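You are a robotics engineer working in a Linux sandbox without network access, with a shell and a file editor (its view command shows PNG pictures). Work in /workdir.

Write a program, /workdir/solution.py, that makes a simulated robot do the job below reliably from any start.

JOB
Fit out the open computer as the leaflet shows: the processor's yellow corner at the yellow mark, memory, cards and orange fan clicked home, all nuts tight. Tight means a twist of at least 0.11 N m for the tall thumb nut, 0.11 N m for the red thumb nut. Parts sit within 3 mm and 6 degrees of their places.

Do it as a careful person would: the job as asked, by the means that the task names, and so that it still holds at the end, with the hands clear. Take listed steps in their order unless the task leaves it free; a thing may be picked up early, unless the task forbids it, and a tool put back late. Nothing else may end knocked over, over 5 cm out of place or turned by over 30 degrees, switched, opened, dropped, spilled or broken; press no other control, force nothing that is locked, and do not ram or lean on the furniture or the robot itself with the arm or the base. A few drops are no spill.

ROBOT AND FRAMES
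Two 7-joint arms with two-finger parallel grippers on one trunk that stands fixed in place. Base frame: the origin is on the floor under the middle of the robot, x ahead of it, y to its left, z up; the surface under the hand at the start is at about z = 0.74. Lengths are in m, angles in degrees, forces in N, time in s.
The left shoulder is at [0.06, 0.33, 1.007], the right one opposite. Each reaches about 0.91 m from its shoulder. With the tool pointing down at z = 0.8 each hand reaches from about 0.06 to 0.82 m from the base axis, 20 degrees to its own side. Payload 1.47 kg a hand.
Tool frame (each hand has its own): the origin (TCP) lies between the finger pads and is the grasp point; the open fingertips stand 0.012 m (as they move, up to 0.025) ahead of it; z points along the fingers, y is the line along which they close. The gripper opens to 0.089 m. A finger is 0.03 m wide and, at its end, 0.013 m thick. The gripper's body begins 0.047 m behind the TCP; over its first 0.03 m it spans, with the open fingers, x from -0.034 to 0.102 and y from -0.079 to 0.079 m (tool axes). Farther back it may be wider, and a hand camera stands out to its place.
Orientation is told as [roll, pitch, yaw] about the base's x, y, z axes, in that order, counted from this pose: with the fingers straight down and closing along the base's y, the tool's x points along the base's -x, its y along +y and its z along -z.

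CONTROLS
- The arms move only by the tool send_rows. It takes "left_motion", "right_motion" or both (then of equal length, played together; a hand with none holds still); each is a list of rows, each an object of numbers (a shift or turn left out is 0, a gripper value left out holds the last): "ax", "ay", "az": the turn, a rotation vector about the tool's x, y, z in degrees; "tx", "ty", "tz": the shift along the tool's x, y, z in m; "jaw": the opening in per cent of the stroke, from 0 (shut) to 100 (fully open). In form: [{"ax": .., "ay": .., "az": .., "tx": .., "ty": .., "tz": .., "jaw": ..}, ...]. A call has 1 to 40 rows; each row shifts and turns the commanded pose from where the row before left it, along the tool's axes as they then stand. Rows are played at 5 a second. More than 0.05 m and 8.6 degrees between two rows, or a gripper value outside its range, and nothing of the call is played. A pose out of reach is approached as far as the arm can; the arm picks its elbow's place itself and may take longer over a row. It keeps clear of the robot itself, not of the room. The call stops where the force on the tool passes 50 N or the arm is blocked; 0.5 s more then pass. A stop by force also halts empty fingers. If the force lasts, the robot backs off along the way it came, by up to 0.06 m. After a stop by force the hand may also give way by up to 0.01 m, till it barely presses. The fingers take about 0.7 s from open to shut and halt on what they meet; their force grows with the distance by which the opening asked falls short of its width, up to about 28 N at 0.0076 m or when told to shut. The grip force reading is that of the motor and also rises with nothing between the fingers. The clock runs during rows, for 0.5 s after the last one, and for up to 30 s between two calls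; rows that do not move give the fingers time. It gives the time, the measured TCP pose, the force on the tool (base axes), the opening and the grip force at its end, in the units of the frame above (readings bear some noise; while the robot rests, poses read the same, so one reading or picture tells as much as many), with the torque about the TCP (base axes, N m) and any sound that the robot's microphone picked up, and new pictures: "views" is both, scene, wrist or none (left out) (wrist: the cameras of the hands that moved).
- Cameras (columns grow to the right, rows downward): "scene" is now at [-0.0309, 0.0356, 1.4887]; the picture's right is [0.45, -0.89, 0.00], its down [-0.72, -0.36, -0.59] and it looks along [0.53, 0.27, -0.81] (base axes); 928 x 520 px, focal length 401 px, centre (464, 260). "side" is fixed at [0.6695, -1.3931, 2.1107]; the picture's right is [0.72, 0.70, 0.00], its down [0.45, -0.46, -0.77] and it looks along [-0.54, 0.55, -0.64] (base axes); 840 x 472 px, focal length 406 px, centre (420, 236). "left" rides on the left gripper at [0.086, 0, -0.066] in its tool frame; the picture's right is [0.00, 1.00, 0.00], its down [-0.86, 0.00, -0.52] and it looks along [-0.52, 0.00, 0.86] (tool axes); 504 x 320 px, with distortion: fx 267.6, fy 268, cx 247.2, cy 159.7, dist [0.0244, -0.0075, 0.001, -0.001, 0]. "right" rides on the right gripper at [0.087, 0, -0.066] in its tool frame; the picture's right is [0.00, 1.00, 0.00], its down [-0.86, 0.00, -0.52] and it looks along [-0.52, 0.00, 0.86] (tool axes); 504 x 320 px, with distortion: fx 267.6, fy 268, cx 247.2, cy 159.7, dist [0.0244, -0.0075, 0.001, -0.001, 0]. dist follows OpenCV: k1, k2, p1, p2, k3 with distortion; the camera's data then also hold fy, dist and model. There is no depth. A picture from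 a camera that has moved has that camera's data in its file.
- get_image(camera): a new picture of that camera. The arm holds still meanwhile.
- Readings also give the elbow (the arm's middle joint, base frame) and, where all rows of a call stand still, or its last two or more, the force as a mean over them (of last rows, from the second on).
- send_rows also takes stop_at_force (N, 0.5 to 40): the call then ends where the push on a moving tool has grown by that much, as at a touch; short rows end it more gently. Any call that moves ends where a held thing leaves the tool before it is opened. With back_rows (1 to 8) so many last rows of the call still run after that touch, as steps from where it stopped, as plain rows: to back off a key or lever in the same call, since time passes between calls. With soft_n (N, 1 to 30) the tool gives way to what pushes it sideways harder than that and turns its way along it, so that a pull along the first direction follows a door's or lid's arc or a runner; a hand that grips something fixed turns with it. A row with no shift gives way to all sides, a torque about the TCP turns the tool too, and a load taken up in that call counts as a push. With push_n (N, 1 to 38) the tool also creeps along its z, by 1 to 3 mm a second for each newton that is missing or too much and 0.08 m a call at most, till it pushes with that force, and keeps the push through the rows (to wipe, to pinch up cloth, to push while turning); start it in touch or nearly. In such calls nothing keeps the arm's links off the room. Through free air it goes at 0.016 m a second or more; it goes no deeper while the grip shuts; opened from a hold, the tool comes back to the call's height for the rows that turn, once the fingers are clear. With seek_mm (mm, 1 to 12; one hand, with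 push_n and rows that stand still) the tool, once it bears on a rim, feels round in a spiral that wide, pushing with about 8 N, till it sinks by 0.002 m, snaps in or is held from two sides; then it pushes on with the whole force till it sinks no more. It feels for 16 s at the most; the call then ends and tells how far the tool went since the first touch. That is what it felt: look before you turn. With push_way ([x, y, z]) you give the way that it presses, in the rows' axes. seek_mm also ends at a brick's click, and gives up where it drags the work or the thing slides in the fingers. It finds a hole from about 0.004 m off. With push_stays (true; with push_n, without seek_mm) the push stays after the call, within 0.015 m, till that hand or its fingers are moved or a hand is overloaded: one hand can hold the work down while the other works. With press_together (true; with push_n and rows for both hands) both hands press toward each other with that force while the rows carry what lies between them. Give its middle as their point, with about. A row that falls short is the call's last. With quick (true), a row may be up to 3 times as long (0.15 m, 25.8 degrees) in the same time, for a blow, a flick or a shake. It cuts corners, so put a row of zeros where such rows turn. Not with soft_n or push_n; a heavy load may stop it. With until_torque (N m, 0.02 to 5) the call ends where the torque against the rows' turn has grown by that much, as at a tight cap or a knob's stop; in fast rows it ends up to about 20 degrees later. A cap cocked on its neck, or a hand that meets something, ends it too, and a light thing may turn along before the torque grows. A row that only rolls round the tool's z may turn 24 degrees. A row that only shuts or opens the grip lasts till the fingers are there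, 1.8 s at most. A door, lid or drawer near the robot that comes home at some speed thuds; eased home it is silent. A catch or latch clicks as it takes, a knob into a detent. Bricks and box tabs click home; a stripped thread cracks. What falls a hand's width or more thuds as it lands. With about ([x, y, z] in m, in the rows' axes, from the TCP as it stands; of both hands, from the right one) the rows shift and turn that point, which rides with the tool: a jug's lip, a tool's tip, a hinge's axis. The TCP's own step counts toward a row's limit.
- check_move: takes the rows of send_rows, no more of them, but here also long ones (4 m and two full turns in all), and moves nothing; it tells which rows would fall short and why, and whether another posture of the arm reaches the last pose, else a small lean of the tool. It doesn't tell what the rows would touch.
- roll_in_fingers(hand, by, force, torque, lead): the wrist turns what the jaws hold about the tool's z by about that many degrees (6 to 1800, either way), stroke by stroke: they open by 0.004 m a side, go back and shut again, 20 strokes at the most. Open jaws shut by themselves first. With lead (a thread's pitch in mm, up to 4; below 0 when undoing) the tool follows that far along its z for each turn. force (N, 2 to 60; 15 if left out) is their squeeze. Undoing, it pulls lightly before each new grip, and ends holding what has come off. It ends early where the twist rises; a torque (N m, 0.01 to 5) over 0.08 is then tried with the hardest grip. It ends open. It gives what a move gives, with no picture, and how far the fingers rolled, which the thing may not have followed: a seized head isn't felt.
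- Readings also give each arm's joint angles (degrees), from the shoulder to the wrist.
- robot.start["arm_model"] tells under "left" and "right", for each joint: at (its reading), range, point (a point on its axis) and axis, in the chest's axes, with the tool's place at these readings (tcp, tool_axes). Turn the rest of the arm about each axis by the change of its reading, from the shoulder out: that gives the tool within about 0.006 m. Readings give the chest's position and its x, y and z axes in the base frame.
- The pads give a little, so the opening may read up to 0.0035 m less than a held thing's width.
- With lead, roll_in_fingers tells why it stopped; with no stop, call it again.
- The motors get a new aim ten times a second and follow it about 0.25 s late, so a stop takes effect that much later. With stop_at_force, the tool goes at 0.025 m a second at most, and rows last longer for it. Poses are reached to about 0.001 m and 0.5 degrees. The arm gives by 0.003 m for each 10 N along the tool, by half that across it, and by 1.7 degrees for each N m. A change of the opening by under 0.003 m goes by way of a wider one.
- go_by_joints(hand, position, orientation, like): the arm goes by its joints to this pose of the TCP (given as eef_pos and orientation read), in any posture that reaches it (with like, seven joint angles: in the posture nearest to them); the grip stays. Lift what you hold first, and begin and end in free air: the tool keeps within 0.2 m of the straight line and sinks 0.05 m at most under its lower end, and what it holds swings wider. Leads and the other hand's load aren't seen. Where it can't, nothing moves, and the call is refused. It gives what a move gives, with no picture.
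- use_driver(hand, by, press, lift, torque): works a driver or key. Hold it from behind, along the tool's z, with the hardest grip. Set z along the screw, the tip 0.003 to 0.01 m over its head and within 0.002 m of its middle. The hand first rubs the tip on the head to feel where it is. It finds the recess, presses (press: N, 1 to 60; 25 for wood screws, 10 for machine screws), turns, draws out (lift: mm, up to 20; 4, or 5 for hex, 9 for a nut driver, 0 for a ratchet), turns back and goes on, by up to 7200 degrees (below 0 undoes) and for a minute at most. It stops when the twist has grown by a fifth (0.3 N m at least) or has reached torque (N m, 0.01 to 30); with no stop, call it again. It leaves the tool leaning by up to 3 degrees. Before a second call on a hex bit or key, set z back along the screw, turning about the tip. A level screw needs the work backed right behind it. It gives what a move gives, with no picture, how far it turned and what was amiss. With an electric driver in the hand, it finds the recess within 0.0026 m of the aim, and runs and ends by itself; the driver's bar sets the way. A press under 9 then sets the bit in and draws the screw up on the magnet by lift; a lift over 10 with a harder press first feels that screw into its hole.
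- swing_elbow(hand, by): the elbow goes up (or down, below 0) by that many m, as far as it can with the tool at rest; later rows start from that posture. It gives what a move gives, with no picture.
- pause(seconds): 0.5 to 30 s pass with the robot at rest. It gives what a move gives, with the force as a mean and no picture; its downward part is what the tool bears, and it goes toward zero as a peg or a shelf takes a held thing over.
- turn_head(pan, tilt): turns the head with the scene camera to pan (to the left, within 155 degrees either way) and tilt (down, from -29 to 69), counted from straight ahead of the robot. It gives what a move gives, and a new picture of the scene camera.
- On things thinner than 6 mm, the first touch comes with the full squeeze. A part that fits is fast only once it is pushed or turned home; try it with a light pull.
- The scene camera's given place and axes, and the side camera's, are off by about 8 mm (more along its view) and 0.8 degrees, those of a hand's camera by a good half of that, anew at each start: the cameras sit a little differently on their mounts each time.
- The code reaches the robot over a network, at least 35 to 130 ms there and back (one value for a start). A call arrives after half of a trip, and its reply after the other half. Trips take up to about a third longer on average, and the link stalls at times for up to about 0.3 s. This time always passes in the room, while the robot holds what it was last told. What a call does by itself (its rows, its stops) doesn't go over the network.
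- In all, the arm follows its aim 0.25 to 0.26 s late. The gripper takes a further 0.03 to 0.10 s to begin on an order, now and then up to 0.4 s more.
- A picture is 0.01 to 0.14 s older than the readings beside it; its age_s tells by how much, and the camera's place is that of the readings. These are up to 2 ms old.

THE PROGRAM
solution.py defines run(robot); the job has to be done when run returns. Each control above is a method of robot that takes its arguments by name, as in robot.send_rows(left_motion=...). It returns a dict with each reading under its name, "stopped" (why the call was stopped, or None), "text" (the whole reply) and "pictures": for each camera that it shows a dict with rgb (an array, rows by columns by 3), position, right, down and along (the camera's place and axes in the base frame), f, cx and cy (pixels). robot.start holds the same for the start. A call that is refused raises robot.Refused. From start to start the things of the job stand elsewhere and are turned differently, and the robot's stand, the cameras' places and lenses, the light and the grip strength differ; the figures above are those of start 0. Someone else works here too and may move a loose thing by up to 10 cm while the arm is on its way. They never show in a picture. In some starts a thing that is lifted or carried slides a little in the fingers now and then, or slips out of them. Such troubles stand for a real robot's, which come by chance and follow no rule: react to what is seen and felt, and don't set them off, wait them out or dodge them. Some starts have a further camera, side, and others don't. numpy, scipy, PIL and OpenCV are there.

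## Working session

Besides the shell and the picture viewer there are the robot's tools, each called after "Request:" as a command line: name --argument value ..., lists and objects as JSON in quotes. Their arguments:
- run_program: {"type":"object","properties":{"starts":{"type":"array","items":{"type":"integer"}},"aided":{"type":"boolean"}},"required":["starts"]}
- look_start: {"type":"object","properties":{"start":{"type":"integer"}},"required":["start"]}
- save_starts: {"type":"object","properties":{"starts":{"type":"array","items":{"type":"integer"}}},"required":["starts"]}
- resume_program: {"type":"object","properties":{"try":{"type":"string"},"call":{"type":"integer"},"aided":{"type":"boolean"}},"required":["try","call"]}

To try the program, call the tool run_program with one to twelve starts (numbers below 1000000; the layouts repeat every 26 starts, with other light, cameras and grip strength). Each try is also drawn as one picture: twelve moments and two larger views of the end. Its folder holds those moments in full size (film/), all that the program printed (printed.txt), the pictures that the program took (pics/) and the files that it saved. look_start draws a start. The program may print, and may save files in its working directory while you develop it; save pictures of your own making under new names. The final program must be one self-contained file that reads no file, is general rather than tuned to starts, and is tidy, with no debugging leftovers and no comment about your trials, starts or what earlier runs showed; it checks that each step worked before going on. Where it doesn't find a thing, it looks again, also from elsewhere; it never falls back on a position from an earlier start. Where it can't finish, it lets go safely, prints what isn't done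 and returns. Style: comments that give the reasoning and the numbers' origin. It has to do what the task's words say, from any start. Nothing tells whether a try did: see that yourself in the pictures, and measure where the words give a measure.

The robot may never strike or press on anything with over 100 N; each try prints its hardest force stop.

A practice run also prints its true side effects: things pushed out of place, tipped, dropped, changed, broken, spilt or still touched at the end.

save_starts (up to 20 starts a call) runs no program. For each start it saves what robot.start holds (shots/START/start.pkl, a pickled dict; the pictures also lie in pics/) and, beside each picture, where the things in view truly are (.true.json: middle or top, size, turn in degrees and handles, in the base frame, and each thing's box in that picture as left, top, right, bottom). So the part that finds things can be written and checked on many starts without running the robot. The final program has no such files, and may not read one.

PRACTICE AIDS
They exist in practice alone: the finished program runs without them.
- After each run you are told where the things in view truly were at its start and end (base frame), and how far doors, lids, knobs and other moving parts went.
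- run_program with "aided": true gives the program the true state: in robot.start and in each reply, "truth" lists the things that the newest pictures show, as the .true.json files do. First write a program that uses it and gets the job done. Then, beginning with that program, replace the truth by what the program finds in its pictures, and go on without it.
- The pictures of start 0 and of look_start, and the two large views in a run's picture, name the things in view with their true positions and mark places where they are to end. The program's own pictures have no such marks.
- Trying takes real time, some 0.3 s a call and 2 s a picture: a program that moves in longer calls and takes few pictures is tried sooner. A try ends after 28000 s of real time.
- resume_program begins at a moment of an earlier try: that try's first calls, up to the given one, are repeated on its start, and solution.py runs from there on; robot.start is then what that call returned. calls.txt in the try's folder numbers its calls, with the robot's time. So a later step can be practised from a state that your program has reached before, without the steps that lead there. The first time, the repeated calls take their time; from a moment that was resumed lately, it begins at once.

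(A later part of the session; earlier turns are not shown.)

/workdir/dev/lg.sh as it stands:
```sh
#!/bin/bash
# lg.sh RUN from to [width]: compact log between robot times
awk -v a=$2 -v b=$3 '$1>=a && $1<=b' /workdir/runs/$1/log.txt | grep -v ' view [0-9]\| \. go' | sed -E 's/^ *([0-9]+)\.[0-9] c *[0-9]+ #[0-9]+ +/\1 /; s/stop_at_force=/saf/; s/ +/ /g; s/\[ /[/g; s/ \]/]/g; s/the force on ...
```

Request:
run_program --starts '[340,341,346,352,355,356,357,358,359,360,361,362]' --aided true

```text
start 340: the program ran to its end; ended at 1901 s after 760 calls; force stops 0; side effects: none; picture: runs/022_start340/film.png
truly, at the start (base frame, m): open computer case middle [0.57, 0.279, 0.787], turned -90.0 degrees; processor middle [0.657, -0.027, 0.761], turned 115.0 degrees; heat sink middle [0.623, 0.063, 0.757], turned -4.0 degrees; disk drive middle [0.672, 0.597, 0.787], turned -85.0 degrees; disk drive middle [0.713, 0.6, 0.787], turned -85.0 degrees; disk drive middle [0.755, 0.604, 0.787], turned -85.0 degrees; clamp bar middle [0.435, 0.585, 0.745], turned 96.0 degrees; case fan middle [0.442, 0.06, 0.77], turned 24.0 degrees; case fan middle [0.52, 0.026, 0.77], turned -6.0 degrees; power supply middle [0.461, -0.07, 0.781], turned 96.0 degrees; tall thumb nut middle [0.748, 0.131, 0.773], turned 35.0 degrees; tall thumb nut middle [0.877, -0.01, 0.763], turned 26.0 degrees; orange fan middle [0.63, -0.031, 0.749], turned -137.0 degrees; memory stick middle [0.504, 0.584, 0.768], turned 5.0 degrees; memory stick middle [0.546, 0.587, 0.768], turned 5.0 degrees; graphics card middle [0.622, 0.601, 0.784], turned -85.0 degrees
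truly, at the end (base frame, m): open computer case middle [0.57, 0.278, 0.787], turned -90.0 degrees; heat sink middle [0.578, 0.359, 0.777], turned -90.0 degrees; disk drive middle [0.641, 0.184, 0.782], turned 90.0 degrees; disk drive middle [0.616, 0.185, 0.782], turned 91.0 degrees; disk drive middle [0.665, 0.185, 0.794], turned 90.0 degrees; clamp bar middle [0.641, 0.213, 0.828], turned 1.0 degrees; case fan middle [0.478, 0.157, 0.777], turned 91.0 degrees; case fan middle [0.555, 0.157, 0.777], turned -90.0 degrees; power supply middle [0.671, 0.36, 0.788], turned -90.0 degrees; tall thumb nut middle [0.578, 0.309, 0.79], turned 88.0 degrees; tall thumb nut middle [0.577, 0.409, 0.79], turned 16.0 degrees; orange fan middle [0.578, 0.359, 0.8], turned -179.0 degrees; memory stick middle [0.578, 0.256, 0.771], turned 90.0 degrees; graphics card middle [0.495, 0.366, 0.786], turned -90.0 degrees; network card middle [0.451, 0.402, 0.786], turned -90.0 degrees; red thumb nut middle [0.872, 0.132, 0.75], turned 122.0 degrees
t 1901 cpu 433 views 251 lost: proc:L0 i1 heat:L0 i0 tall:L15 v14 tall:L0 i0 s tall:L45 v45 tall:L0 i0 s s s oran:L0 i0 memo:L0 i0 [929 memory stick did not go in] i0 [961 memory stick did not go in] i0 [986 memory stick did not go in] i0 [1015 memory stick did not go in] i0 [1064 memory stick did not go in] [1069 FAIL memory stick could not be put in] i7 netw:L0 i0 grap:L0 i0 case:L0 i1 case:L0 [1233 case fan is not where it was] case:R0 i4 disk:L0 i0 disk:L1 i0 disk:L45 i45 clam:L0 i0 [1539 clamp bar did not go in] i0 press press clam:L8 i0 press press clam:L9 i0 press press clam:L7 i0 [1846 FAIL clamp bar could not be put in] powe:L0 i0

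start 341: the program ran to its end; ended at 3166 s after 722 calls; force stops 0; side effects: none; picture: runs/022_start341/film.png
truly, at the start (base frame, m): open computer case middle [0.481, 0.249, 0.787], turned -88.0 degrees; processor middle [0.675, -0.151, 0.742], turned -42.0 degrees; heat sink middle [0.568, 0.025, 0.757], turned -10.0 degrees; disk drive middle [0.572, 0.547, 0.787], turned -89.0 degrees; disk drive middle [0.614, 0.548, 0.787], turned -89.0 degrees; disk drive middle [0.656, 0.549, 0.787], turned -89.0 degrees; clamp bar middle [0.353, 0.573, 0.745], turned -94.0 degrees; case fan middle [0.33, 0.028, 0.77], turned 112.0 degrees; case fan middle [0.424, 0.006, 0.77], turned -148.0 degrees; power supply middle [0.414, -0.156, 0.781], turned -134.0 degrees; tall thumb nut middle [0.655, 0.214, 0.763], turned -16.0 degrees; tall thumb nut middle [0.709, -0.011, 0.773], turned -97.0 degrees; orange fan middle [0.539, -0.093, 0.749], turned 157.0 degrees; memory stick middle [0.404, 0.544, 0.768], turned 1.0 degrees; memory stick middle [0.446, 0.545, 0.768], turned 1.0 degrees; graphics card middle [0.523, 0.554, 0.784], turned -89.0 degrees
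truly, at the end (base frame, m): open computer case middle [0.48, 0.25, 0.787], turned -87.0 degrees; heat sink middle [0.484, 0.331, 0.777], turned -87.0 degrees; disk drive middle [0.555, 0.158, 0.782], turned 93.0 degrees; disk drive middle [0.531, 0.158, 0.782], turned -87.0 degrees; disk drive middle [0.578, 0.161, 0.782], turned -88.0 degrees; clamp bar middle [0.553, 0.187, 0.822], turned -177.0 degrees; case fan middle [0.47, 0.128, 0.777], turned -87.0 degrees; case fan middle [0.393, 0.124, 0.777], turned 93.0 degrees; power supply middle [0.579, 0.335, 0.788], turned -88.0 degrees; tall thumb nut middle [0.487, 0.281, 0.795], turned -24.0 degrees; tall thumb nut middle [0.709, -0.011, 0.773], turned -97.0 degrees; orange fan middle [0.539, -0.093, 0.749], turned 157.0 degrees; memory stick middle [0.488, 0.252, 0.771], turned -87.0 degrees; memory stick middle [0.489, 0.228, 0.771], turned 93.0 degrees; graphics card middle [0.402, 0.335, 0.786], turned -87.0 degrees; network card middle [0.356, 0.369, 0.786], turned -88.0 degrees
t 3166 cpu 414 views 242 lost: proc:R2 v4 proc:L0 i3 press press heat:L0 i0 tall:L0 i0 [442 tall thumb nut did not catch its thread] i5 [480 tall thumb nut is not on its stud] unscrew unscrew v0 tall:L0 i4 [888 tall thumb nut is not on its stud] i4 [919 tall thumb nut is not on its stud] unscrew unscrew unscrew unscrew unscrew unscrew [2218 FAIL tall thumb nut could not be put in] memo:L15 i15 memo:L0 i0 netw:L0 i0 grap:L0 i0 case:L0 i1 case:L0 i2 disk:L0 i0 disk:L0 i0 disk:L2 i0 clam:L0 i0 red :L0 i1 s red :L0 i1 s s s powe:L0 i0

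start 346: the program ran to its end; ended at 1653 s after 622 calls; force stops 0; side effects: none; picture: runs/022_start346/film.png
truly, at the start (base frame, m): open computer case middle [0.452, 0.229, 0.787], turned -89.0 degrees; processor middle [0.736, -0.125, 0.742], turned 100.0 degrees; heat sink middle [0.548, 0.006, 0.757], turned -9.0 degrees; disk drive middle [0.575, 0.505, 0.787], turned -89.0 degrees; disk drive middle [0.618, 0.506, 0.787], turned -89.0 degrees; disk drive middle [0.659, 0.507, 0.787], turned -89.0 degrees; clamp bar middle [0.346, 0.503, 0.745], turned -74.0 degrees; case fan middle [0.391, 0.024, 0.77], turned -101.0 degrees; case fan middle [0.365, -0.026, 0.77], turned -90.0 degrees; power supply middle [0.428, -0.137, 0.781], turned 63.0 degrees; tall thumb nut middle [0.731, 0.039, 0.763], turned 56.0 degrees; tall thumb nut middle [0.746, 0.081, 0.763], turned -167.0 degrees; orange fan middle [0.561, -0.094, 0.749], turned -100.0 degrees; memory stick middle [0.408, 0.502, 0.768], turned 1.0 degrees; memory stick middle [0.45, 0.503, 0.768], turned 1.0 degrees; graphics card middle [0.527, 0.512, 0.784], turned -89.0 degrees
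truly, at the end (base frame, m): open computer case middle [0.451, 0.229, 0.787], turned -89.0 degrees; processor middle [0.465, 0.31, 0.759], turned -93.0 degrees; heat sink middle [0.548, 0.006, 0.757], turned -9.0 degrees; disk drive middle [0.523, 0.137, 0.782], turned 91.0 degrees; disk drive middle [0.547, 0.137, 0.782], turned 91.0 degrees; disk drive middle [0.499, 0.136, 0.782], turned 92.0 degrees; clamp bar middle [0.523, 0.164, 0.822], turned -179.0 degrees; case fan middle [0.438, 0.108, 0.777], turned 91.0 degrees; case fan middle [0.361, 0.106, 0.777], turned 91.0 degrees; power supply middle [0.551, 0.312, 0.788], turned 91.0 degrees; tall thumb nut middle [0.731, 0.039, 0.763], turned 56.0 degrees; tall thumb nut middle [0.746, 0.081, 0.763], turned -167.0 degrees; orange fan middle [0.561, -0.094, 0.749], turned -100.0 degrees; memory stick middle [0.459, 0.231, 0.771], turned 91.0 degrees; memory stick middle [0.46, 0.207, 0.771], turned -89.0 degrees; graphics card middle [0.375, 0.316, 0.786], turned -89.0 degrees
t 1653 cpu 761 views 217 lost:rack proc:R0 v1 proc:L0 i0 press press proc:L19 [379 hand caught on something as it rose] v15 proc:L0 [432 fingers did not shut on processor as they should] proc:L15 v16 proc:L0 i5 press [620 FAIL processor could not be put in] memo:L0 i0 memo:L0 i0 [736 there is no way to grip network card] [748 there is no way to grip network card] [760 there is no way to grip network card] [771 there is no way to grip network card] [783 there is no way to grip network card] [783 FAIL network card could not be put in] grap:L0 i0 case:L0 i1 case:L0 i2 disk:L0 i0 disk:L0 i0 disk:L0 i0 clam:L0 i0 red :L0 i3 s red :L0 i2 s s s powe:L0 i0

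start 352: the program ran to its end; ended at 1911 s after 566 calls; force stops 0; side effects: none; picture: runs/022_start352/film.png
truly, at the start (base frame, m): open computer case middle [0.475, 0.29, 0.787], turned -90.0 degrees; processor middle [0.743, -0.074, 0.742], turned 80.0 degrees; heat sink middle [0.527, 0.068, 0.757], turned -1.0 degrees; disk drive middle [0.548, 0.561, 0.787], turned -95.0 degrees; disk drive middle [0.589, 0.557, 0.787], turned -95.0 degrees; disk drive middle [0.631, 0.553, 0.787], turned -95.0 degrees; clamp bar middle [0.318, 0.625, 0.745], turned -87.0 degrees; case fan middle [0.376, 0.076, 0.77], turned -68.0 degrees; case fan middle [0.351, -0.002, 0.77], turned -104.0 degrees; power supply middle [0.451, -0.103, 0.781], turned -66.0 degrees; tall thumb nut middle [0.728, 0.123, 0.763], turned -64.0 degrees; tall thumb nut middle [0.665, 0.036, 0.773], turned -90.0 degrees; orange fan middle [0.569, -0.017, 0.749], turned -3.0 degrees; memory stick middle [0.38, 0.575, 0.768], turned -5.0 degrees; memory stick middle [0.422, 0.571, 0.768], turned -5.0 degrees; graphics card middle [0.5, 0.572, 0.784], turned -95.0 degrees
truly, at the end (base frame, m): open computer case middle [0.474, 0.291, 0.787], turned -90.0 degrees; heat sink middle [0.481, 0.371, 0.777], turned 90.0 degrees; disk drive middle [0.546, 0.56, 0.787], turned -95.0 degrees; disk drive middle [0.588, 0.557, 0.787], turned -95.0 degrees; disk drive middle [0.63, 0.553, 0.787], turned -95.0 degrees; clamp bar middle [0.318, 0.625, 0.745], turned -87.0 degrees; case fan middle [0.376, 0.076, 0.77], turned -68.0 degrees; case fan middle [0.351, -0.002, 0.77], turned -104.0 degrees; power supply middle [0.575, 0.372, 0.788], turned 90.0 degrees;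 tall thumb nut middle [0.481, 0.421, 0.79], turned -138.0 degrees; tall thumb nut middle [0.482, 0.321, 0.79], turned 80.0 degrees; orange fan middle [0.481, 0.371, 0.8], turned 90.0 degrees; memory stick middle [0.482, 0.268, 0.771], turned 91.0 degrees; graphics card middle [0.528, 0.022, 0.748], turned 157.0 degrees; red thumb nut middle [0.738, 0.039, 0.75], turned -2.0 degrees; red thumb nut middle [0.622, -0.082, 0.75], turned -178.0 degrees
solution.py:1749: RuntimeWarning: invalid value encountered in multiply
  onward = (self.doubts(thing) + self.onward) * (not aside)
t 1911 cpu 674 views 176 lost: proc:R15 v16 proc:L0 i0 heat:L0 i0 tall:L0 i3 s tall:L0 i3 s [590 fingers met something before they were round tall thumb nut] s s s oran:L0 i2 memo:L0 i6 [914 memory stick did not go in] i3 [949 memory stick did not go in] i3 [985 memory stick did not go in] i5 [1020 memory stick did not go in] i8 [1059 memory stick did not go in] [1064 FAIL memory stick could not be put in] i8 [1077 memory stick met something above its place] i7 [1089 memory stick met something above its place] >R49 >L45 i4 netw:L9 >R46 i41 [1286 network card met something above its place] >L45 [1301 network card stands otherwise than it did] i30 grap:L0 i8 [1361 graphics card met something above its place] i8 [1372 graphics card met something above its place] i8 [1382 graphics card met something above its place] i8 [1393 graphics card met something above its place] i8 [1423 graphics card met something above its

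start 355: the program ran to its end; ended at 1813 s after 705 calls; force stops 0; side effects: none; picture: runs/022_start355/film.png
truly, at the start (base frame, m): open computer case middle [0.57, 0.284, 0.787], turned -91.0 degrees; processor middle [0.721, -0.071, 0.748], turned 160.0 degrees; heat sink middle [0.607, 0.052, 0.757], turned -16.0 degrees; disk drive middle [0.669, 0.58, 0.787], turned -89.0 degrees; disk drive middle [0.711, 0.581, 0.787], turned -89.0 degrees; disk drive middle [0.753, 0.581, 0.787], turned -89.0 degrees; clamp bar middle [0.434, 0.544, 0.745], turned 96.0 degrees; case fan middle [0.48, 0.071, 0.77], turned -97.0 degrees; case fan middle [0.483, 0.024, 0.77], turned -91.0 degrees; power supply middle [0.5, -0.084, 0.781], turned -100.0 degrees; tall thumb nut middle [0.76, 0.209, 0.763], turned -42.0 degrees; tall thumb nut middle [0.706, 0.025, 0.763], turned 49.0 degrees; orange fan middle [0.648, -0.054, 0.749], turned -111.0 degrees; memory stick middle [0.501, 0.579, 0.768], turned 1.0 degrees; memory stick middle [0.543, 0.579, 0.768], turned 1.0 degrees; graphics card middle [0.673, 0.721, 0.748], turned 151.0 degrees
truly, at the end (base frame, m): open computer case middle [0.57, 0.284, 0.787], turned -91.0 degrees; processor middle [0.58, 0.364, 0.757], turned -91.0 degrees; heat sink middle [0.58, 0.364, 0.777], turned 89.0 degrees; disk drive middle [0.638, 0.188, 0.782], turned 89.0 degrees; disk drive middle [0.615, 0.189, 0.782], turned 89.0 degrees; disk drive middle [0.565, 0.737, 0.775], turned 180.0 degrees; clamp bar middle [0.434, 0.544, 0.745], turned 96.0 degrees; case fan middle [0.552, 0.163, 0.777], turned 89.0 degrees; case fan middle [0.475, 0.165, 0.777], turned 89.0 degrees; power supply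 middle [0.674, 0.363, 0.788], turned 89.0 degrees; tall thumb nut middle [0.579, 0.314, 0.79], turned 77.0 degrees; tall thumb nut middle [0.58, 0.414, 0.79], turned -163.0 degrees; orange fan middle [0.58, 0.364, 0.8], turned 88.0 degrees; memory stick middle [0.578, 0.285, 0.771], turned -91.0 degrees; memory stick middle [0.578, 0.261, 0.771], turned 89.0 degrees; graphics card middle [0.626, 0.025, 0.748], turned -72.0 degrees
solution.py:1749: RuntimeWarning: invalid value encountered in multiply
  onward = (self.doubts(thing) + self.onward) * (not aside)
t 1812 cpu 504 views 199 lost: proc:R8 [183 fingers did not shut on processor as they should] proc:R0 v2 proc:L0 i0 heat:L0 i0 tall:L0 i3 s tall:L0 i0 s s s oran:L0 i2 memo:L0 i0 memo:L0 i0 netw:L1 >R45 i48 grap:L0 [1186 there is no free way for arm] [1199 there is no free way for arm] [1212 there is no free way for arm] >R45 i30 [1292 graphics card did not go in] i34 [1319 graphics card did not go in] [1324 FAIL graphics card could not be put in] v33 case:L0 i1 case:L0 i1 disk:L0 i0 disk:L0 i0 disk:L30 i30 [1586 there is no free way for arm] i30 [1592 there is no free way for arm] i30 [1597 there is no free way for arm] i30 [1602 there is no free way for arm] i30 [1630 there is no free way for arm] [1630 FAIL disk drive could not be put in] v30 [1647 disk drive met something on its way down] v31 [1666 disk drive met something on its way down] v31 [1685 disk drive met something on its way down] v31 [1704 disk dr

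start 356: the program ran to its end; ended at 1354 s after 506 calls; force stops 0; side effects: none; picture: runs/022_start356/film.png
truly, at the start (base frame, m): open computer case middle [0.445, 0.284, 0.787], turned 90.0 degrees; processor middle [0.724, -0.05, 0.742], turned -35.0 degrees; heat sink middle [0.486, 0.051, 0.757], turned 17.0 degrees; disk drive middle [0.555, 0.559, 0.787], turned -94.0 degrees; disk drive middle [0.597, 0.556, 0.787], turned -94.0 degrees; disk drive middle [0.639, 0.553, 0.787], turned -94.0 degrees; clamp bar middle [0.553, 0.728, 0.745], turned -151.0 degrees; case fan middle [0.336, 0.084, 0.77], turned 89.0 degrees; case fan middle [0.333, 0.016, 0.77], turned -163.0 degrees; power supply middle [0.421, -0.095, 0.781], turned -79.0 degrees; tall thumb nut middle [0.616, 0.166, 0.763], turned -115.0 degrees; tall thumb nut middle [0.796, 0.141, 0.763], turned 77.0 degrees; orange fan middle [0.586, -0.046, 0.749], turned -81.0 degrees; memory stick middle [0.388, 0.569, 0.768], turned -4.0 degrees; memory stick middle [0.43, 0.567, 0.768], turned -4.0 degrees; graphics card middle [0.528, 0.661, 0.753], turned 176.0 degrees
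truly, at the end (base frame, m): open computer case middle [0.445, 0.285, 0.787], turned 90.0 degrees; heat sink middle [0.437, 0.203, 0.777], turned 90.0 degrees; disk drive middle [0.556, 0.558, 0.787], turned -94.0 degrees; disk drive middle [0.598, 0.555, 0.787], turned -94.0 degrees; disk drive middle [0.64, 0.552, 0.787], turned -94.0 degrees; clamp bar middle [0.553, 0.728, 0.745], turned -151.0 degrees; case fan middle [0.336, 0.084, 0.77], turned 89.0 degrees; case fan middle [0.333, 0.016, 0.77], turned -163.0 degrees; power supply middle [0.342, 0.204, 0.788], turned -90.0 degrees; tall thumb nut middle [0.437, 0.254, 0.79], turned -79.0 degrees; tall thumb nut middle [0.775, 0.112, 0.763], turned 65.0 degrees; orange fan middle [0.586, -0.046, 0.749], turned -81.0 degrees; memory stick middle [0.437, 0.283, 0.771], turned -90.0 degrees; memory stick middle [0.437, 0.307, 0.771], turned 90.0 degrees; graphics card middle [0.478, 0.044, 0.748], turned 12.0 degrees; network card middle [0.563, 0.159, 0.786], turned 89.0 degrees
solution.py:1749: RuntimeWarning: invalid value encountered in multiply
  onward = (self.doubts(thing) + self.onward) * (not aside)
t 1354 cpu 702 views 146 lost: proc:L15 v16 [221 processor slipped out of fingers] proc:L0 i1 press press heat:L0 i0 tall:L0 i0 s tall:L30 v33 [675 there is no free way for arm] v33 [690 there is no free way for arm] v33 [706 there is no free way for arm] v33 [721 there is no free way for arm] v33 [736 there is no free way for arm] [736 FAIL tall thumb nut could not be put in] v33 memo:L0 i0 memo:L0 i0 netw:L11 i0 grap:L6 >R45 i13 [1000 graphics card met something above its place] i13 [1009 graphics card met something above its place] i13 [1018 graphics card met something above its place] i13 [1027 graphics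 card met something above its place] >L30 i34 [1070 graphics card met something above its place] [1074 FAIL graphics card could not be put in] v34 [1088 graphics card met something on its way down] v38 [1104 graphics card met something on its way down] v37 [1121 graphics card met something on its way down] v38

start 357: the program ran to its end; ended at 2180 s after 757 calls; force stops 0; side effects: none; picture: runs/022_start357/film.png
truly, at the start (base frame, m): open computer case middle [0.417, 0.237, 0.787], turned -91.0 degrees; processor middle [0.564, -0.115, 0.747], turned 123.0 degrees; heat sink middle [0.472, 0.005, 0.757], turned 5.0 degrees; disk drive middle [0.512, 0.571, 0.787], turned -96.0 degrees; disk drive middle [0.553, 0.567, 0.787], turned -96.0 degrees; disk drive middle [0.595, 0.563, 0.787], turned -96.0 degrees; clamp bar middle [0.455, 0.689, 0.745], turned -8.0 degrees; case fan middle [0.329, 0.022, 0.77], turned -79.0 degrees; case fan middle [0.362, -0.031, 0.77], turned -96.0 degrees; power supply middle [0.287, -0.14, 0.781], turned 73.0 degrees; tall thumb nut middle [0.719, 0.077, 0.763], turned 35.0 degrees; tall thumb nut middle [0.765, 0.082, 0.763], turned 173.0 degrees; orange fan middle [0.467, -0.088, 0.749], turned 142.0 degrees; memory stick middle [0.345, 0.589, 0.768], turned -6.0 degrees; memory stick middle [0.386, 0.585, 0.768], turned -6.0 degrees; graphics card middle [0.464, 0.584, 0.784], turned -96.0 degrees
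truly, at the end (base frame, m): open computer case middle [0.417, 0.237, 0.787], turned -91.0 degrees; processor middle [0.426, 0.318, 0.757], turned -90.0 degrees; heat sink middle [0.426, 0.317, 0.777], turned 89.0 degrees; disk drive middle [0.486, 0.141, 0.782], turned -91.0 degrees; disk drive middle [0.462, 0.141, 0.782], turned 89.0 degrees; disk drive middle [0.51, 0.142, 0.782], turned -91.0 degrees; clamp bar middle [0.487, 0.17, 0.822], turned 0.0 degrees; case fan middle [0.323, 0.117, 0.777], turned 89.0 degrees; case fan middle [0.4, 0.116, 0.777], turned 89.0 degrees; power supply middle [0.519, 0.317, 0.788], turned -90.0 degrees; tall thumb nut middle [0.425, 0.267, 0.79], turned -74.0 degrees; tall thumb nut middle [0.426, 0.367, 0.79], turned -29.0 degrees; orange fan middle [0.426, 0.317, 0.8], turned 89.0 degrees; memory stick middle [0.425, 0.239, 0.77], turned -91.0 degrees; memory stick middle [0.425, 0.214, 0.771], turned 89.0 degrees; graphics card middle [0.343, 0.326, 0.786], turned -90.0 degrees
t 2180 cpu 417 views 256 lost: proc:L15 [171 processor stands otherwise than it did] proc:L14 v15 proc:L0 i3 heat:L0 i0 press tall:L0 i0 s tall:L30 v33 tall:L0 i0 [674 tall thumb nut slipped out of fingers] tall:L0 i0 s s s oran:L0 i3 memo:L0 i0 [1052 memory stick did not go in] i9 memo:L0 i0 netw:L31 >R61 i15 grap:L0 i1 case:L0 i1 case:L0 i0 disk:L0 i0 disk:L0 i0 disk:L0 i0 clam:L0 i0 red :L0 i0 s red :L15 v15 red :L0 i3 [1906 red thumb nut did not catch its thread] i3 s s s powe:L0 i1

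start 358: the program ran to its end; ended at 2477 s after 859 calls; force stops 0; side effects: none; picture: runs/022_start358/film.png
truly, at the start (base frame, m): open computer case middle [0.462, 0.256, 0.787], turned -92.0 degrees; processor middle [0.668, -0.133, 0.752], turned 2.0 degrees; heat sink middle [0.505, 0.019, 0.757], turned 2.0 degrees; disk drive middle [0.573, 0.534, 0.787], turned -87.0 degrees; disk drive middle [0.615, 0.536, 0.787], turned -87.0 degrees; disk drive middle [0.657, 0.538, 0.787], turned -87.0 degrees; clamp bar middle [0.341, 0.579, 0.745], turned -81.0 degrees; case fan middle [0.383, 0.039, 0.77], turned -83.0 degrees; case fan middle [0.367, -0.03, 0.77], turned -25.0 degrees; power supply middle [0.411, -0.147, 0.781], turned 10.0 degrees; tall thumb nut middle [0.644, 0.103, 0.763], turned 63.0 degrees; tall thumb nut middle [0.755, -0.01, 0.763], turned -30.0 degrees; orange fan middle [0.553, -0.07, 0.749], turned 79.0 degrees; memory stick middle [0.406, 0.525, 0.768], turned 3.0 degrees; memory stick middle [0.448, 0.527, 0.768], turned 3.0 degrees; graphics card middle [0.524, 0.539, 0.784], turned -87.0 degrees
truly, at the end (base frame, m): open computer case middle [0.462, 0.256, 0.787], turned -92.0 degrees; heat sink middle [0.472, 0.336, 0.777], turned 88.0 degrees; disk drive middle [0.529, 0.159, 0.782], turned -92.0 degrees; disk drive middle [0.505, 0.159, 0.782], turned 89.0 degrees; disk drive middle [0.553, 0.159, 0.782], turned -92.0 degrees; clamp bar middle [0.53, 0.187, 0.822], turned 178.0 degrees; case fan middle [0.442, 0.135, 0.777], turned 88.0 degrees; case fan middle [0.365, 0.138, 0.777], turned -92.0 degrees; power supply middle [0.565, 0.333, 0.788], turned -92.0 degrees; tall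 thumb nut middle [0.47, 0.286, 0.79], turned -122.0 degrees; tall thumb nut middle [0.474, 0.386, 0.79], turned 31.0 degrees; orange fan middle [0.472, 0.336, 0.8], turned -2.0 degrees; memory stick middle [0.469, 0.233, 0.771], turned 88.0 degrees; memory stick middle [0.47, 0.257, 0.771], turned 88.0 degrees; graphics card middle [0.39, 0.346, 0.786], turned -92.0 degrees; network card middle [0.347, 0.384, 0.786], turned -92.0 degrees
t 2477 cpu 1007 views 295 lost:rack proc:R1 v31 proc:L0 i1 heat:L0 i1 tall:L0 i0 s tall:L15 v15 tall:L0 i0 s s s oran:L0 [958 orange fan slipped out of fingers] oran:L0 [1014 orange fan slipped out of fingers] oran:L0 i1 memo:L0 i0 [1148 memory stick did not go in] i7 [1184 memory stick did not go in] i7 [1218 memory stick did not go in] i7 [1253 memory stick did not go in] press memo:L0 i6 netw:L0 i0 [1393 network card met something above its place] i15 grap:L1 i1 case:L0 i0 case:L0 i1 disk:L0 i1 disk:L0 i0 disk:L0 i0 clam:L0 [1800 clamp bar slipped out of fingers] clam:L0 i1 red :L30 v29 red :L0 i1 s red :R45 v43 red :L0 i1 s s s powe:L0 i0

start 359: the program ran to its end; ended at 2187 s after 911 calls; force stops 0; side effects: none; picture: runs/022_start359/film.png
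truly, at the start (base frame, m): open computer case middle [0.463, 0.237, 0.787], turned -91.0 degrees; processor middle [0.654, -0.169, 0.742], turned 136.0 degrees; heat sink middle [0.566, -0.012, 0.757], turned 95.0 degrees; disk drive middle [0.568, 0.545, 0.787], turned -89.0 degrees; disk drive middle [0.61, 0.546, 0.787], turned -89.0 degrees; disk drive middle [0.652, 0.546, 0.787], turned -89.0 degrees; clamp bar middle [0.354, 0.534, 0.745], turned -88.0 degrees; case fan middle [0.373, 0.006, 0.77], turned -92.0 degrees; case fan middle [0.475, 0.005, 0.77], turned 152.0 degrees; power supply middle [0.389, -0.159, 0.781], turned -101.0 degrees; tall thumb nut middle [0.639, 0.208, 0.763], turned 124.0 degrees; tall thumb nut middle [0.761, -0.026, 0.763], turned 52.0 degrees; orange fan middle [0.54, -0.12, 0.749], turned 92.0 degrees; memory stick middle [0.4, 0.543, 0.768], turned 1.0 degrees; memory stick middle [0.442, 0.544, 0.768], turned 1.0 degrees; graphics card middle [0.519, 0.552, 0.784], turned -89.0 degrees
truly, at the end (base frame, m): open computer case middle [0.463, 0.237, 0.787], turned -91.0 degrees; processor middle [0.654, -0.169, 0.742], turned 136.0 degrees; heat sink middle [0.566, -0.012, 0.757], turned 94.0 degrees; disk drive middle [0.533, 0.142, 0.782], turned 89.0 degrees; disk drive middle [0.557, 0.142, 0.782], turned 89.0 degrees; disk drive middle [0.508, 0.142, 0.782], turned 89.0 degrees; clamp bar middle [0.532, 0.17, 0.822], turned 179.0 degrees; case fan middle [0.446, 0.116, 0.777], turned -91.0 degrees; case fan middle [0.37, 0.117, 0.777], turned 88.0 degrees; power supply middle [0.565, 0.318, 0.788], turned -90.0 degrees; tall thumb nut middle [0.639, 0.208, 0.763], turned 124.0 degrees; tall thumb nut middle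 [0.761, -0.026, 0.763], turned 52.0 degrees; orange fan middle [0.54, -0.12, 0.749], turned 92.0 degrees; memory stick middle [0.471, 0.215, 0.771], turned 90.0 degrees; memory stick middle [0.471, 0.239, 0.771], turned -90.0 degrees; graphics card middle [0.389, 0.326, 0.786], turned -90.0 degrees
t 2187 cpu 841 views 350 lost: [362 processor is nowhere to be seen] [473 processor is nowhere to be seen] [648 there is no way to grip processor] [660 there is no way to grip processor] [671 there is no way to grip processor] [671 FAIL processor could not be put in] memo:L0 i3 memo:L0 i6 [783 there is no way to grip network card] [796 there is no way to grip network card] [806 there is no way to grip network card] [816 there is no way to grip network card] [831 there is no way to grip network card] [831 FAIL network card could not be put in] grap:L0 i0 case:L0 i1 [916 case fan slipped out of fingers] case:L0 i0 [1014 case fan did not go in] i3 case:L0 v1 case:L60 [1124 hand met something on its way to case fan] case:L0 [1156 case fan slipped out of fingers] case:L0 v4 case:L0 v1 case:L0 v1 case:L0 v2 case:L60 [1459 there is no free way for arm] case:L45 i44 disk:L0 i0 disk:L0 [1586 disk drive slipped out of fin

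start 360: the program ran to its end; ended at 2332 s after 833 calls; force stops 0; side effects: none; picture: runs/022_start360/film.png
truly, at the start (base frame, m): open computer case middle [0.425, 0.239, 0.787], turned -90.0 degrees; processor middle [0.663, -0.062, 0.742], turned -44.0 degrees; heat sink middle [0.465, -0.014, 0.757], turned 11.0 degrees; disk drive middle [0.515, 0.542, 0.787], turned -83.0 degrees; disk drive middle [0.557, 0.547, 0.787], turned -83.0 degrees; disk drive middle [0.599, 0.552, 0.787], turned -83.0 degrees; clamp bar middle [0.283, 0.539, 0.745], turned -80.0 degrees; case fan middle [0.318, 0.027, 0.77], turned -96.0 degrees; case fan middle [0.327, -0.041, 0.77], turned -94.0 degrees; power supply middle [0.354, -0.147, 0.781], turned -52.0 degrees; tall thumb nut middle [0.556, 0.045, 0.763], turned 68.0 degrees; tall thumb nut middle [0.562, -0.056, 0.763], turned 121.0 degrees; orange fan middle [0.508, -0.126, 0.749], turned -171.0 degrees; memory stick middle [0.39, 0.528, 0.768], turned 7.0 degrees; graphics card middle [0.466, 0.544, 0.784], turned -83.0 degrees; network card middle [0.543, 0.461, 0.77], turned 167.0 degrees
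truly, at the end (base frame, m): open computer case middle [0.425, 0.239, 0.787], turned -90.0 degrees; heat sink middle [0.433, 0.32, 0.777], turned -90.0 degrees; disk drive middle [0.518, 0.145, 0.782], turned -90.0 degrees; disk drive middle [0.471, 0.144, 0.782], turned -90.0 degrees; disk drive middle [0.495, 0.145, 0.782], turned -90.0 degrees; clamp bar middle [0.495, 0.174, 0.822], turned -180.0 degrees; case fan middle [0.409, 0.118, 0.777], turned -90.0 degrees; case fan middle [0.332, 0.118, 0.777], turned 91.0 degrees; power supply middle [0.526, 0.32, 0.788], turned -90.0 degrees; tall thumb nut middle [0.433, 0.27, 0.79], turned -21.0 degrees; tall thumb nut middle [0.432, 0.37, 0.79], turned 109.0 degrees; orange fan middle [0.433, 0.32, 0.8], turned -90.0 degrees; memory stick middle [0.348, 0.523, 0.768], turned 7.0 degrees; memory stick middle [0.433, 0.217, 0.771], turned -90.0 degrees; graphics card middle [0.35, 0.327, 0.786], turned -90.0 degrees; network card middle [0.306, 0.364, 0.786], turned -90.0 degrees
solution.py:1749: RuntimeWarning: invalid value encountered in multiply
  onward = (self.doubts(thing) + self.onward) * (not aside)
t 2332 cpu 596 views 283 lost: proc:R0 v1 proc:L0 v6 [288 processor met something on its way down] v6 proc:L0 i4 press heat:L0 i0 tall:L0 i0 s tall:L0 i0 s s s oran:L0 i6 memo:L0 i7 [1020 memory stick did not go in] i7 [1044 memory stick did not go in] i7 [1079 memory stick did not go in] i7 [1104 memory stick did not go in] i7 [1148 memory stick did not go in] [1153 FAIL memory stick could not be put in] i7 netw:L9 >R46 >L45 i15 grap:L0 i1 [1334 graphics card met something above its place] i1 case:L0 i0 case:L0 i1 disk:L0 i0 disk:L0 i0 disk:L0 i0 clam:L0 i0 red :L0 i0 [1692 red thumb nut did not catch its thread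] i4 s [1867 there is no way to grip red thumb nut] [1890 there is no way to grip red thumb nut] red :L9 v50 [2017 there is no way to grip red thumb nut] red :L8 >R58 [2152 red thumb nut stands otherwise than it did] >R50 >L70 i2 [2252 red thumb nut did not catch its thread] [2253 FAIL red thumb nut coul

start 361: the program ran to its end; ended at 1952 s after 682 calls; force stops 0; side effects: none; picture: runs/022_start361/film.png
truly, at the start (base frame, m): open computer case middle [0.506, 0.301, 0.787], turned -91.0 degrees; processor middle [0.785, -0.054, 0.742], turned 2.0 degrees; heat sink middle [0.563, 0.034, 0.757], turned -6.0 degrees; disk drive middle [0.612, 0.612, 0.787], turned -84.0 degrees; disk drive middle [0.654, 0.616, 0.787], turned -84.0 degrees; disk drive middle [0.696, 0.621, 0.787], turned -84.0 degrees; clamp bar middle [0.388, 0.588, 0.745], turned -92.0 degrees; case fan middle [0.473, 0.096, 0.77], turned -91.0 degrees; case fan middle [0.456, 0.055, 0.77], turned 90.0 degrees; power supply middle [0.474, -0.093, 0.781], turned 81.0 degrees; tall thumb nut middle [0.764, 0.064, 0.763], turned -157.0 degrees; tall thumb nut middle [0.699, 0.049, 0.773], turned -94.0 degrees; orange fan middle [0.591, -0.058, 0.749], turned 39.0 degrees; memory stick middle [0.445, 0.593, 0.768], turned 6.0 degrees; memory stick middle [0.487, 0.598, 0.768], turned 6.0 degrees; graphics card middle [0.563, 0.614, 0.784], turned -84.0 degrees
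truly, at the end (base frame, m): open computer case middle [0.506, 0.301, 0.787], turned -91.0 degrees; processor middle [0.393, -0.031, 0.742], turned 0.0 degrees; heat sink middle [0.563, 0.034, 0.757], turned -6.0 degrees; disk drive middle [0.575, 0.207, 0.782], turned -91.0 degrees; disk drive middle [0.551, 0.207, 0.782], turned -91.0 degrees; disk drive middle [0.599, 0.206, 0.782], turned -91.0 degrees; clamp bar middle [0.575, 0.235, 0.822], turned 179.0 degrees; case fan middle [0.473, 0.096, 0.77], turned -91.0 degrees; case fan middle [0.46, 0.062, 0.77], turned 90.0 degrees; power supply middle [0.608, 0.381, 0.788], turned -91.0 degrees; tall thumb nut middle [0.764, 0.064, 0.763], turned -157.0 degrees; tall thumb nut middle [0.699, 0.049, 0.773], turned -94.0 degrees; orange fan middle [0.591, -0.058, 0.749], turned 39.0 degrees; memory stick middle [0.487, 0.598, 0.768], turned 6.0 degrees; graphics card middle [0.563, 0.614, 0.784], turned -84.0 degrees; network card middle [0.521, 0.615, 0.784], turned -84.0 degrees
solution.py:1749: RuntimeWarning: invalid value encountered in multiply
  onward = (self.doubts(thing) + self.onward) * (not aside)
t 1952 cpu 1118 views 260 lost:case,case proc:R30 v30 [232 processor met something on its way down] v30 [248 processor met something on its way down] v30 [262 processor met something on its way down] v31 [276 processor met something on its way down] v31 [290 processor met something on its way down] [299 FAIL processor could not be put in] [299 there is no place to put processor] [299 there is no place to put processor] [299 there is no place to put processor] [299 there is no place to put processor] [299 there is no place to put processor] [299 FAIL memory stick could not be put in] [299 there is no place to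 put processor] [299 there is no place to put processor] [299 there is no place to put processor] [299 there is no place to put processor] [299 there is no place to put processor] [299 FAIL memory stick could not be put in] [299 there is no place to put processor] [299 there is no place to put processor] [299

start 362: the program ran to its end; ended at 2160 s after 706 calls; force stops 0; side effects: none; picture: runs/022_start362/film.png
truly, at the start (base frame, m): open computer case middle [0.406, 0.33, 0.787], turned -90.0 degrees; processor middle [0.71, 0.017, 0.742], turned 26.0 degrees; heat sink middle [0.469, 0.115, 0.757], turned -3.0 degrees; disk drive middle [0.515, 0.655, 0.787], turned -82.0 degrees; disk drive middle [0.557, 0.661, 0.787], turned -82.0 degrees; disk drive middle [0.598, 0.667, 0.787], turned -82.0 degrees; clamp bar middle [0.281, 0.611, 0.745], turned -93.0 degrees; case fan middle [0.342, 0.114, 0.77], turned -89.0 degrees; case fan middle [0.345, 0.059, 0.77], turned -82.0 degrees; power supply middle [0.388, -0.049, 0.781], turned 133.0 degrees; tall thumb nut middle [0.599, 0.235, 0.763], turned 113.0 degrees; tall thumb nut middle [0.664, 0.093, 0.773], turned -94.0 degrees; orange fan middle [0.514, 0.01, 0.749], turned -85.0 degrees; memory stick middle [0.349, 0.631, 0.768], turned 8.0 degrees; memory stick middle [0.39, 0.637, 0.768], turned 8.0 degrees; graphics card middle [0.518, 0.75, 0.757], turned -150.0 degrees
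truly, at the end (base frame, m): open computer case middle [0.406, 0.33, 0.787], turned -90.0 degrees; processor middle [0.415, 0.411, 0.757], turned -90.0 degrees; heat sink middle [0.415, 0.41, 0.777], turned 90.0 degrees; disk drive middle [0.476, 0.235, 0.782], turned -90.0 degrees; disk drive middle [0.591, 0.476, 0.745], turned -105.0 degrees; disk drive middle [0.452, 0.236, 0.782], turned 90.0 degrees; clamp bar middle [0.476, 0.263, 0.822], turned 179.0 degrees; case fan middle [0.314, 0.209, 0.777], turned -90.0 degrees; case fan middle [0.391, 0.208, 0.777], turned 90.0 degrees; power supply middle [0.508, 0.411, 0.788], turned 90.0 degrees; tall thumb nut middle [0.415, 0.46, 0.79], turned -65.0 degrees; tall thumb nut middle [0.414, 0.36, 0.79], turned -96.0 degrees; orange fan middle [0.415, 0.41, 0.8], turned 90.0 degrees; memory stick middle [0.414, 0.307, 0.771], turned 90.0 degrees; memory stick middle [0.414, 0.331, 0.771], turned 90.0 degrees; graphics card middle [0.517, 0.75, 0.757], turned -150.0 degrees
t 2160 cpu 403 views 250 lost: proc:L15 i5 heat:L0 [235 heat sink is not where it was] heat:L0 i0 tall:L0 i1 [371 tall thumb nut did not catch its thread] i3 s tall:L0 i0 s s s [712 fingers met something before they were round tall thumb nut] s [734 fingers met something before they were round tall thumb nut] s oran:L0 i0 [1071 orange fan did not go in] i8 memo:L0 i5 memo:L0 i5 netw:L15 i15 [1262 there is no way to grip graphics card] [1276 there is no way to grip graphics card] [1289 there is no way to grip graphics card] [1302 there is no way to grip graphics card] [1315 there is no way to grip graphics card] [1315 FAIL graphics card could not be put in] case:L0 i1 case:L0 i1 disk:L0 i1 disk:L0 i0 [1498 disk drive slipped out of fingers] disk:L0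 i0 [1583 there is no way to grip disk drive] [1592 there is no way to grip disk drive] [1603 there is no way to grip disk drive] [1614 there is no way to grip disk dri
```

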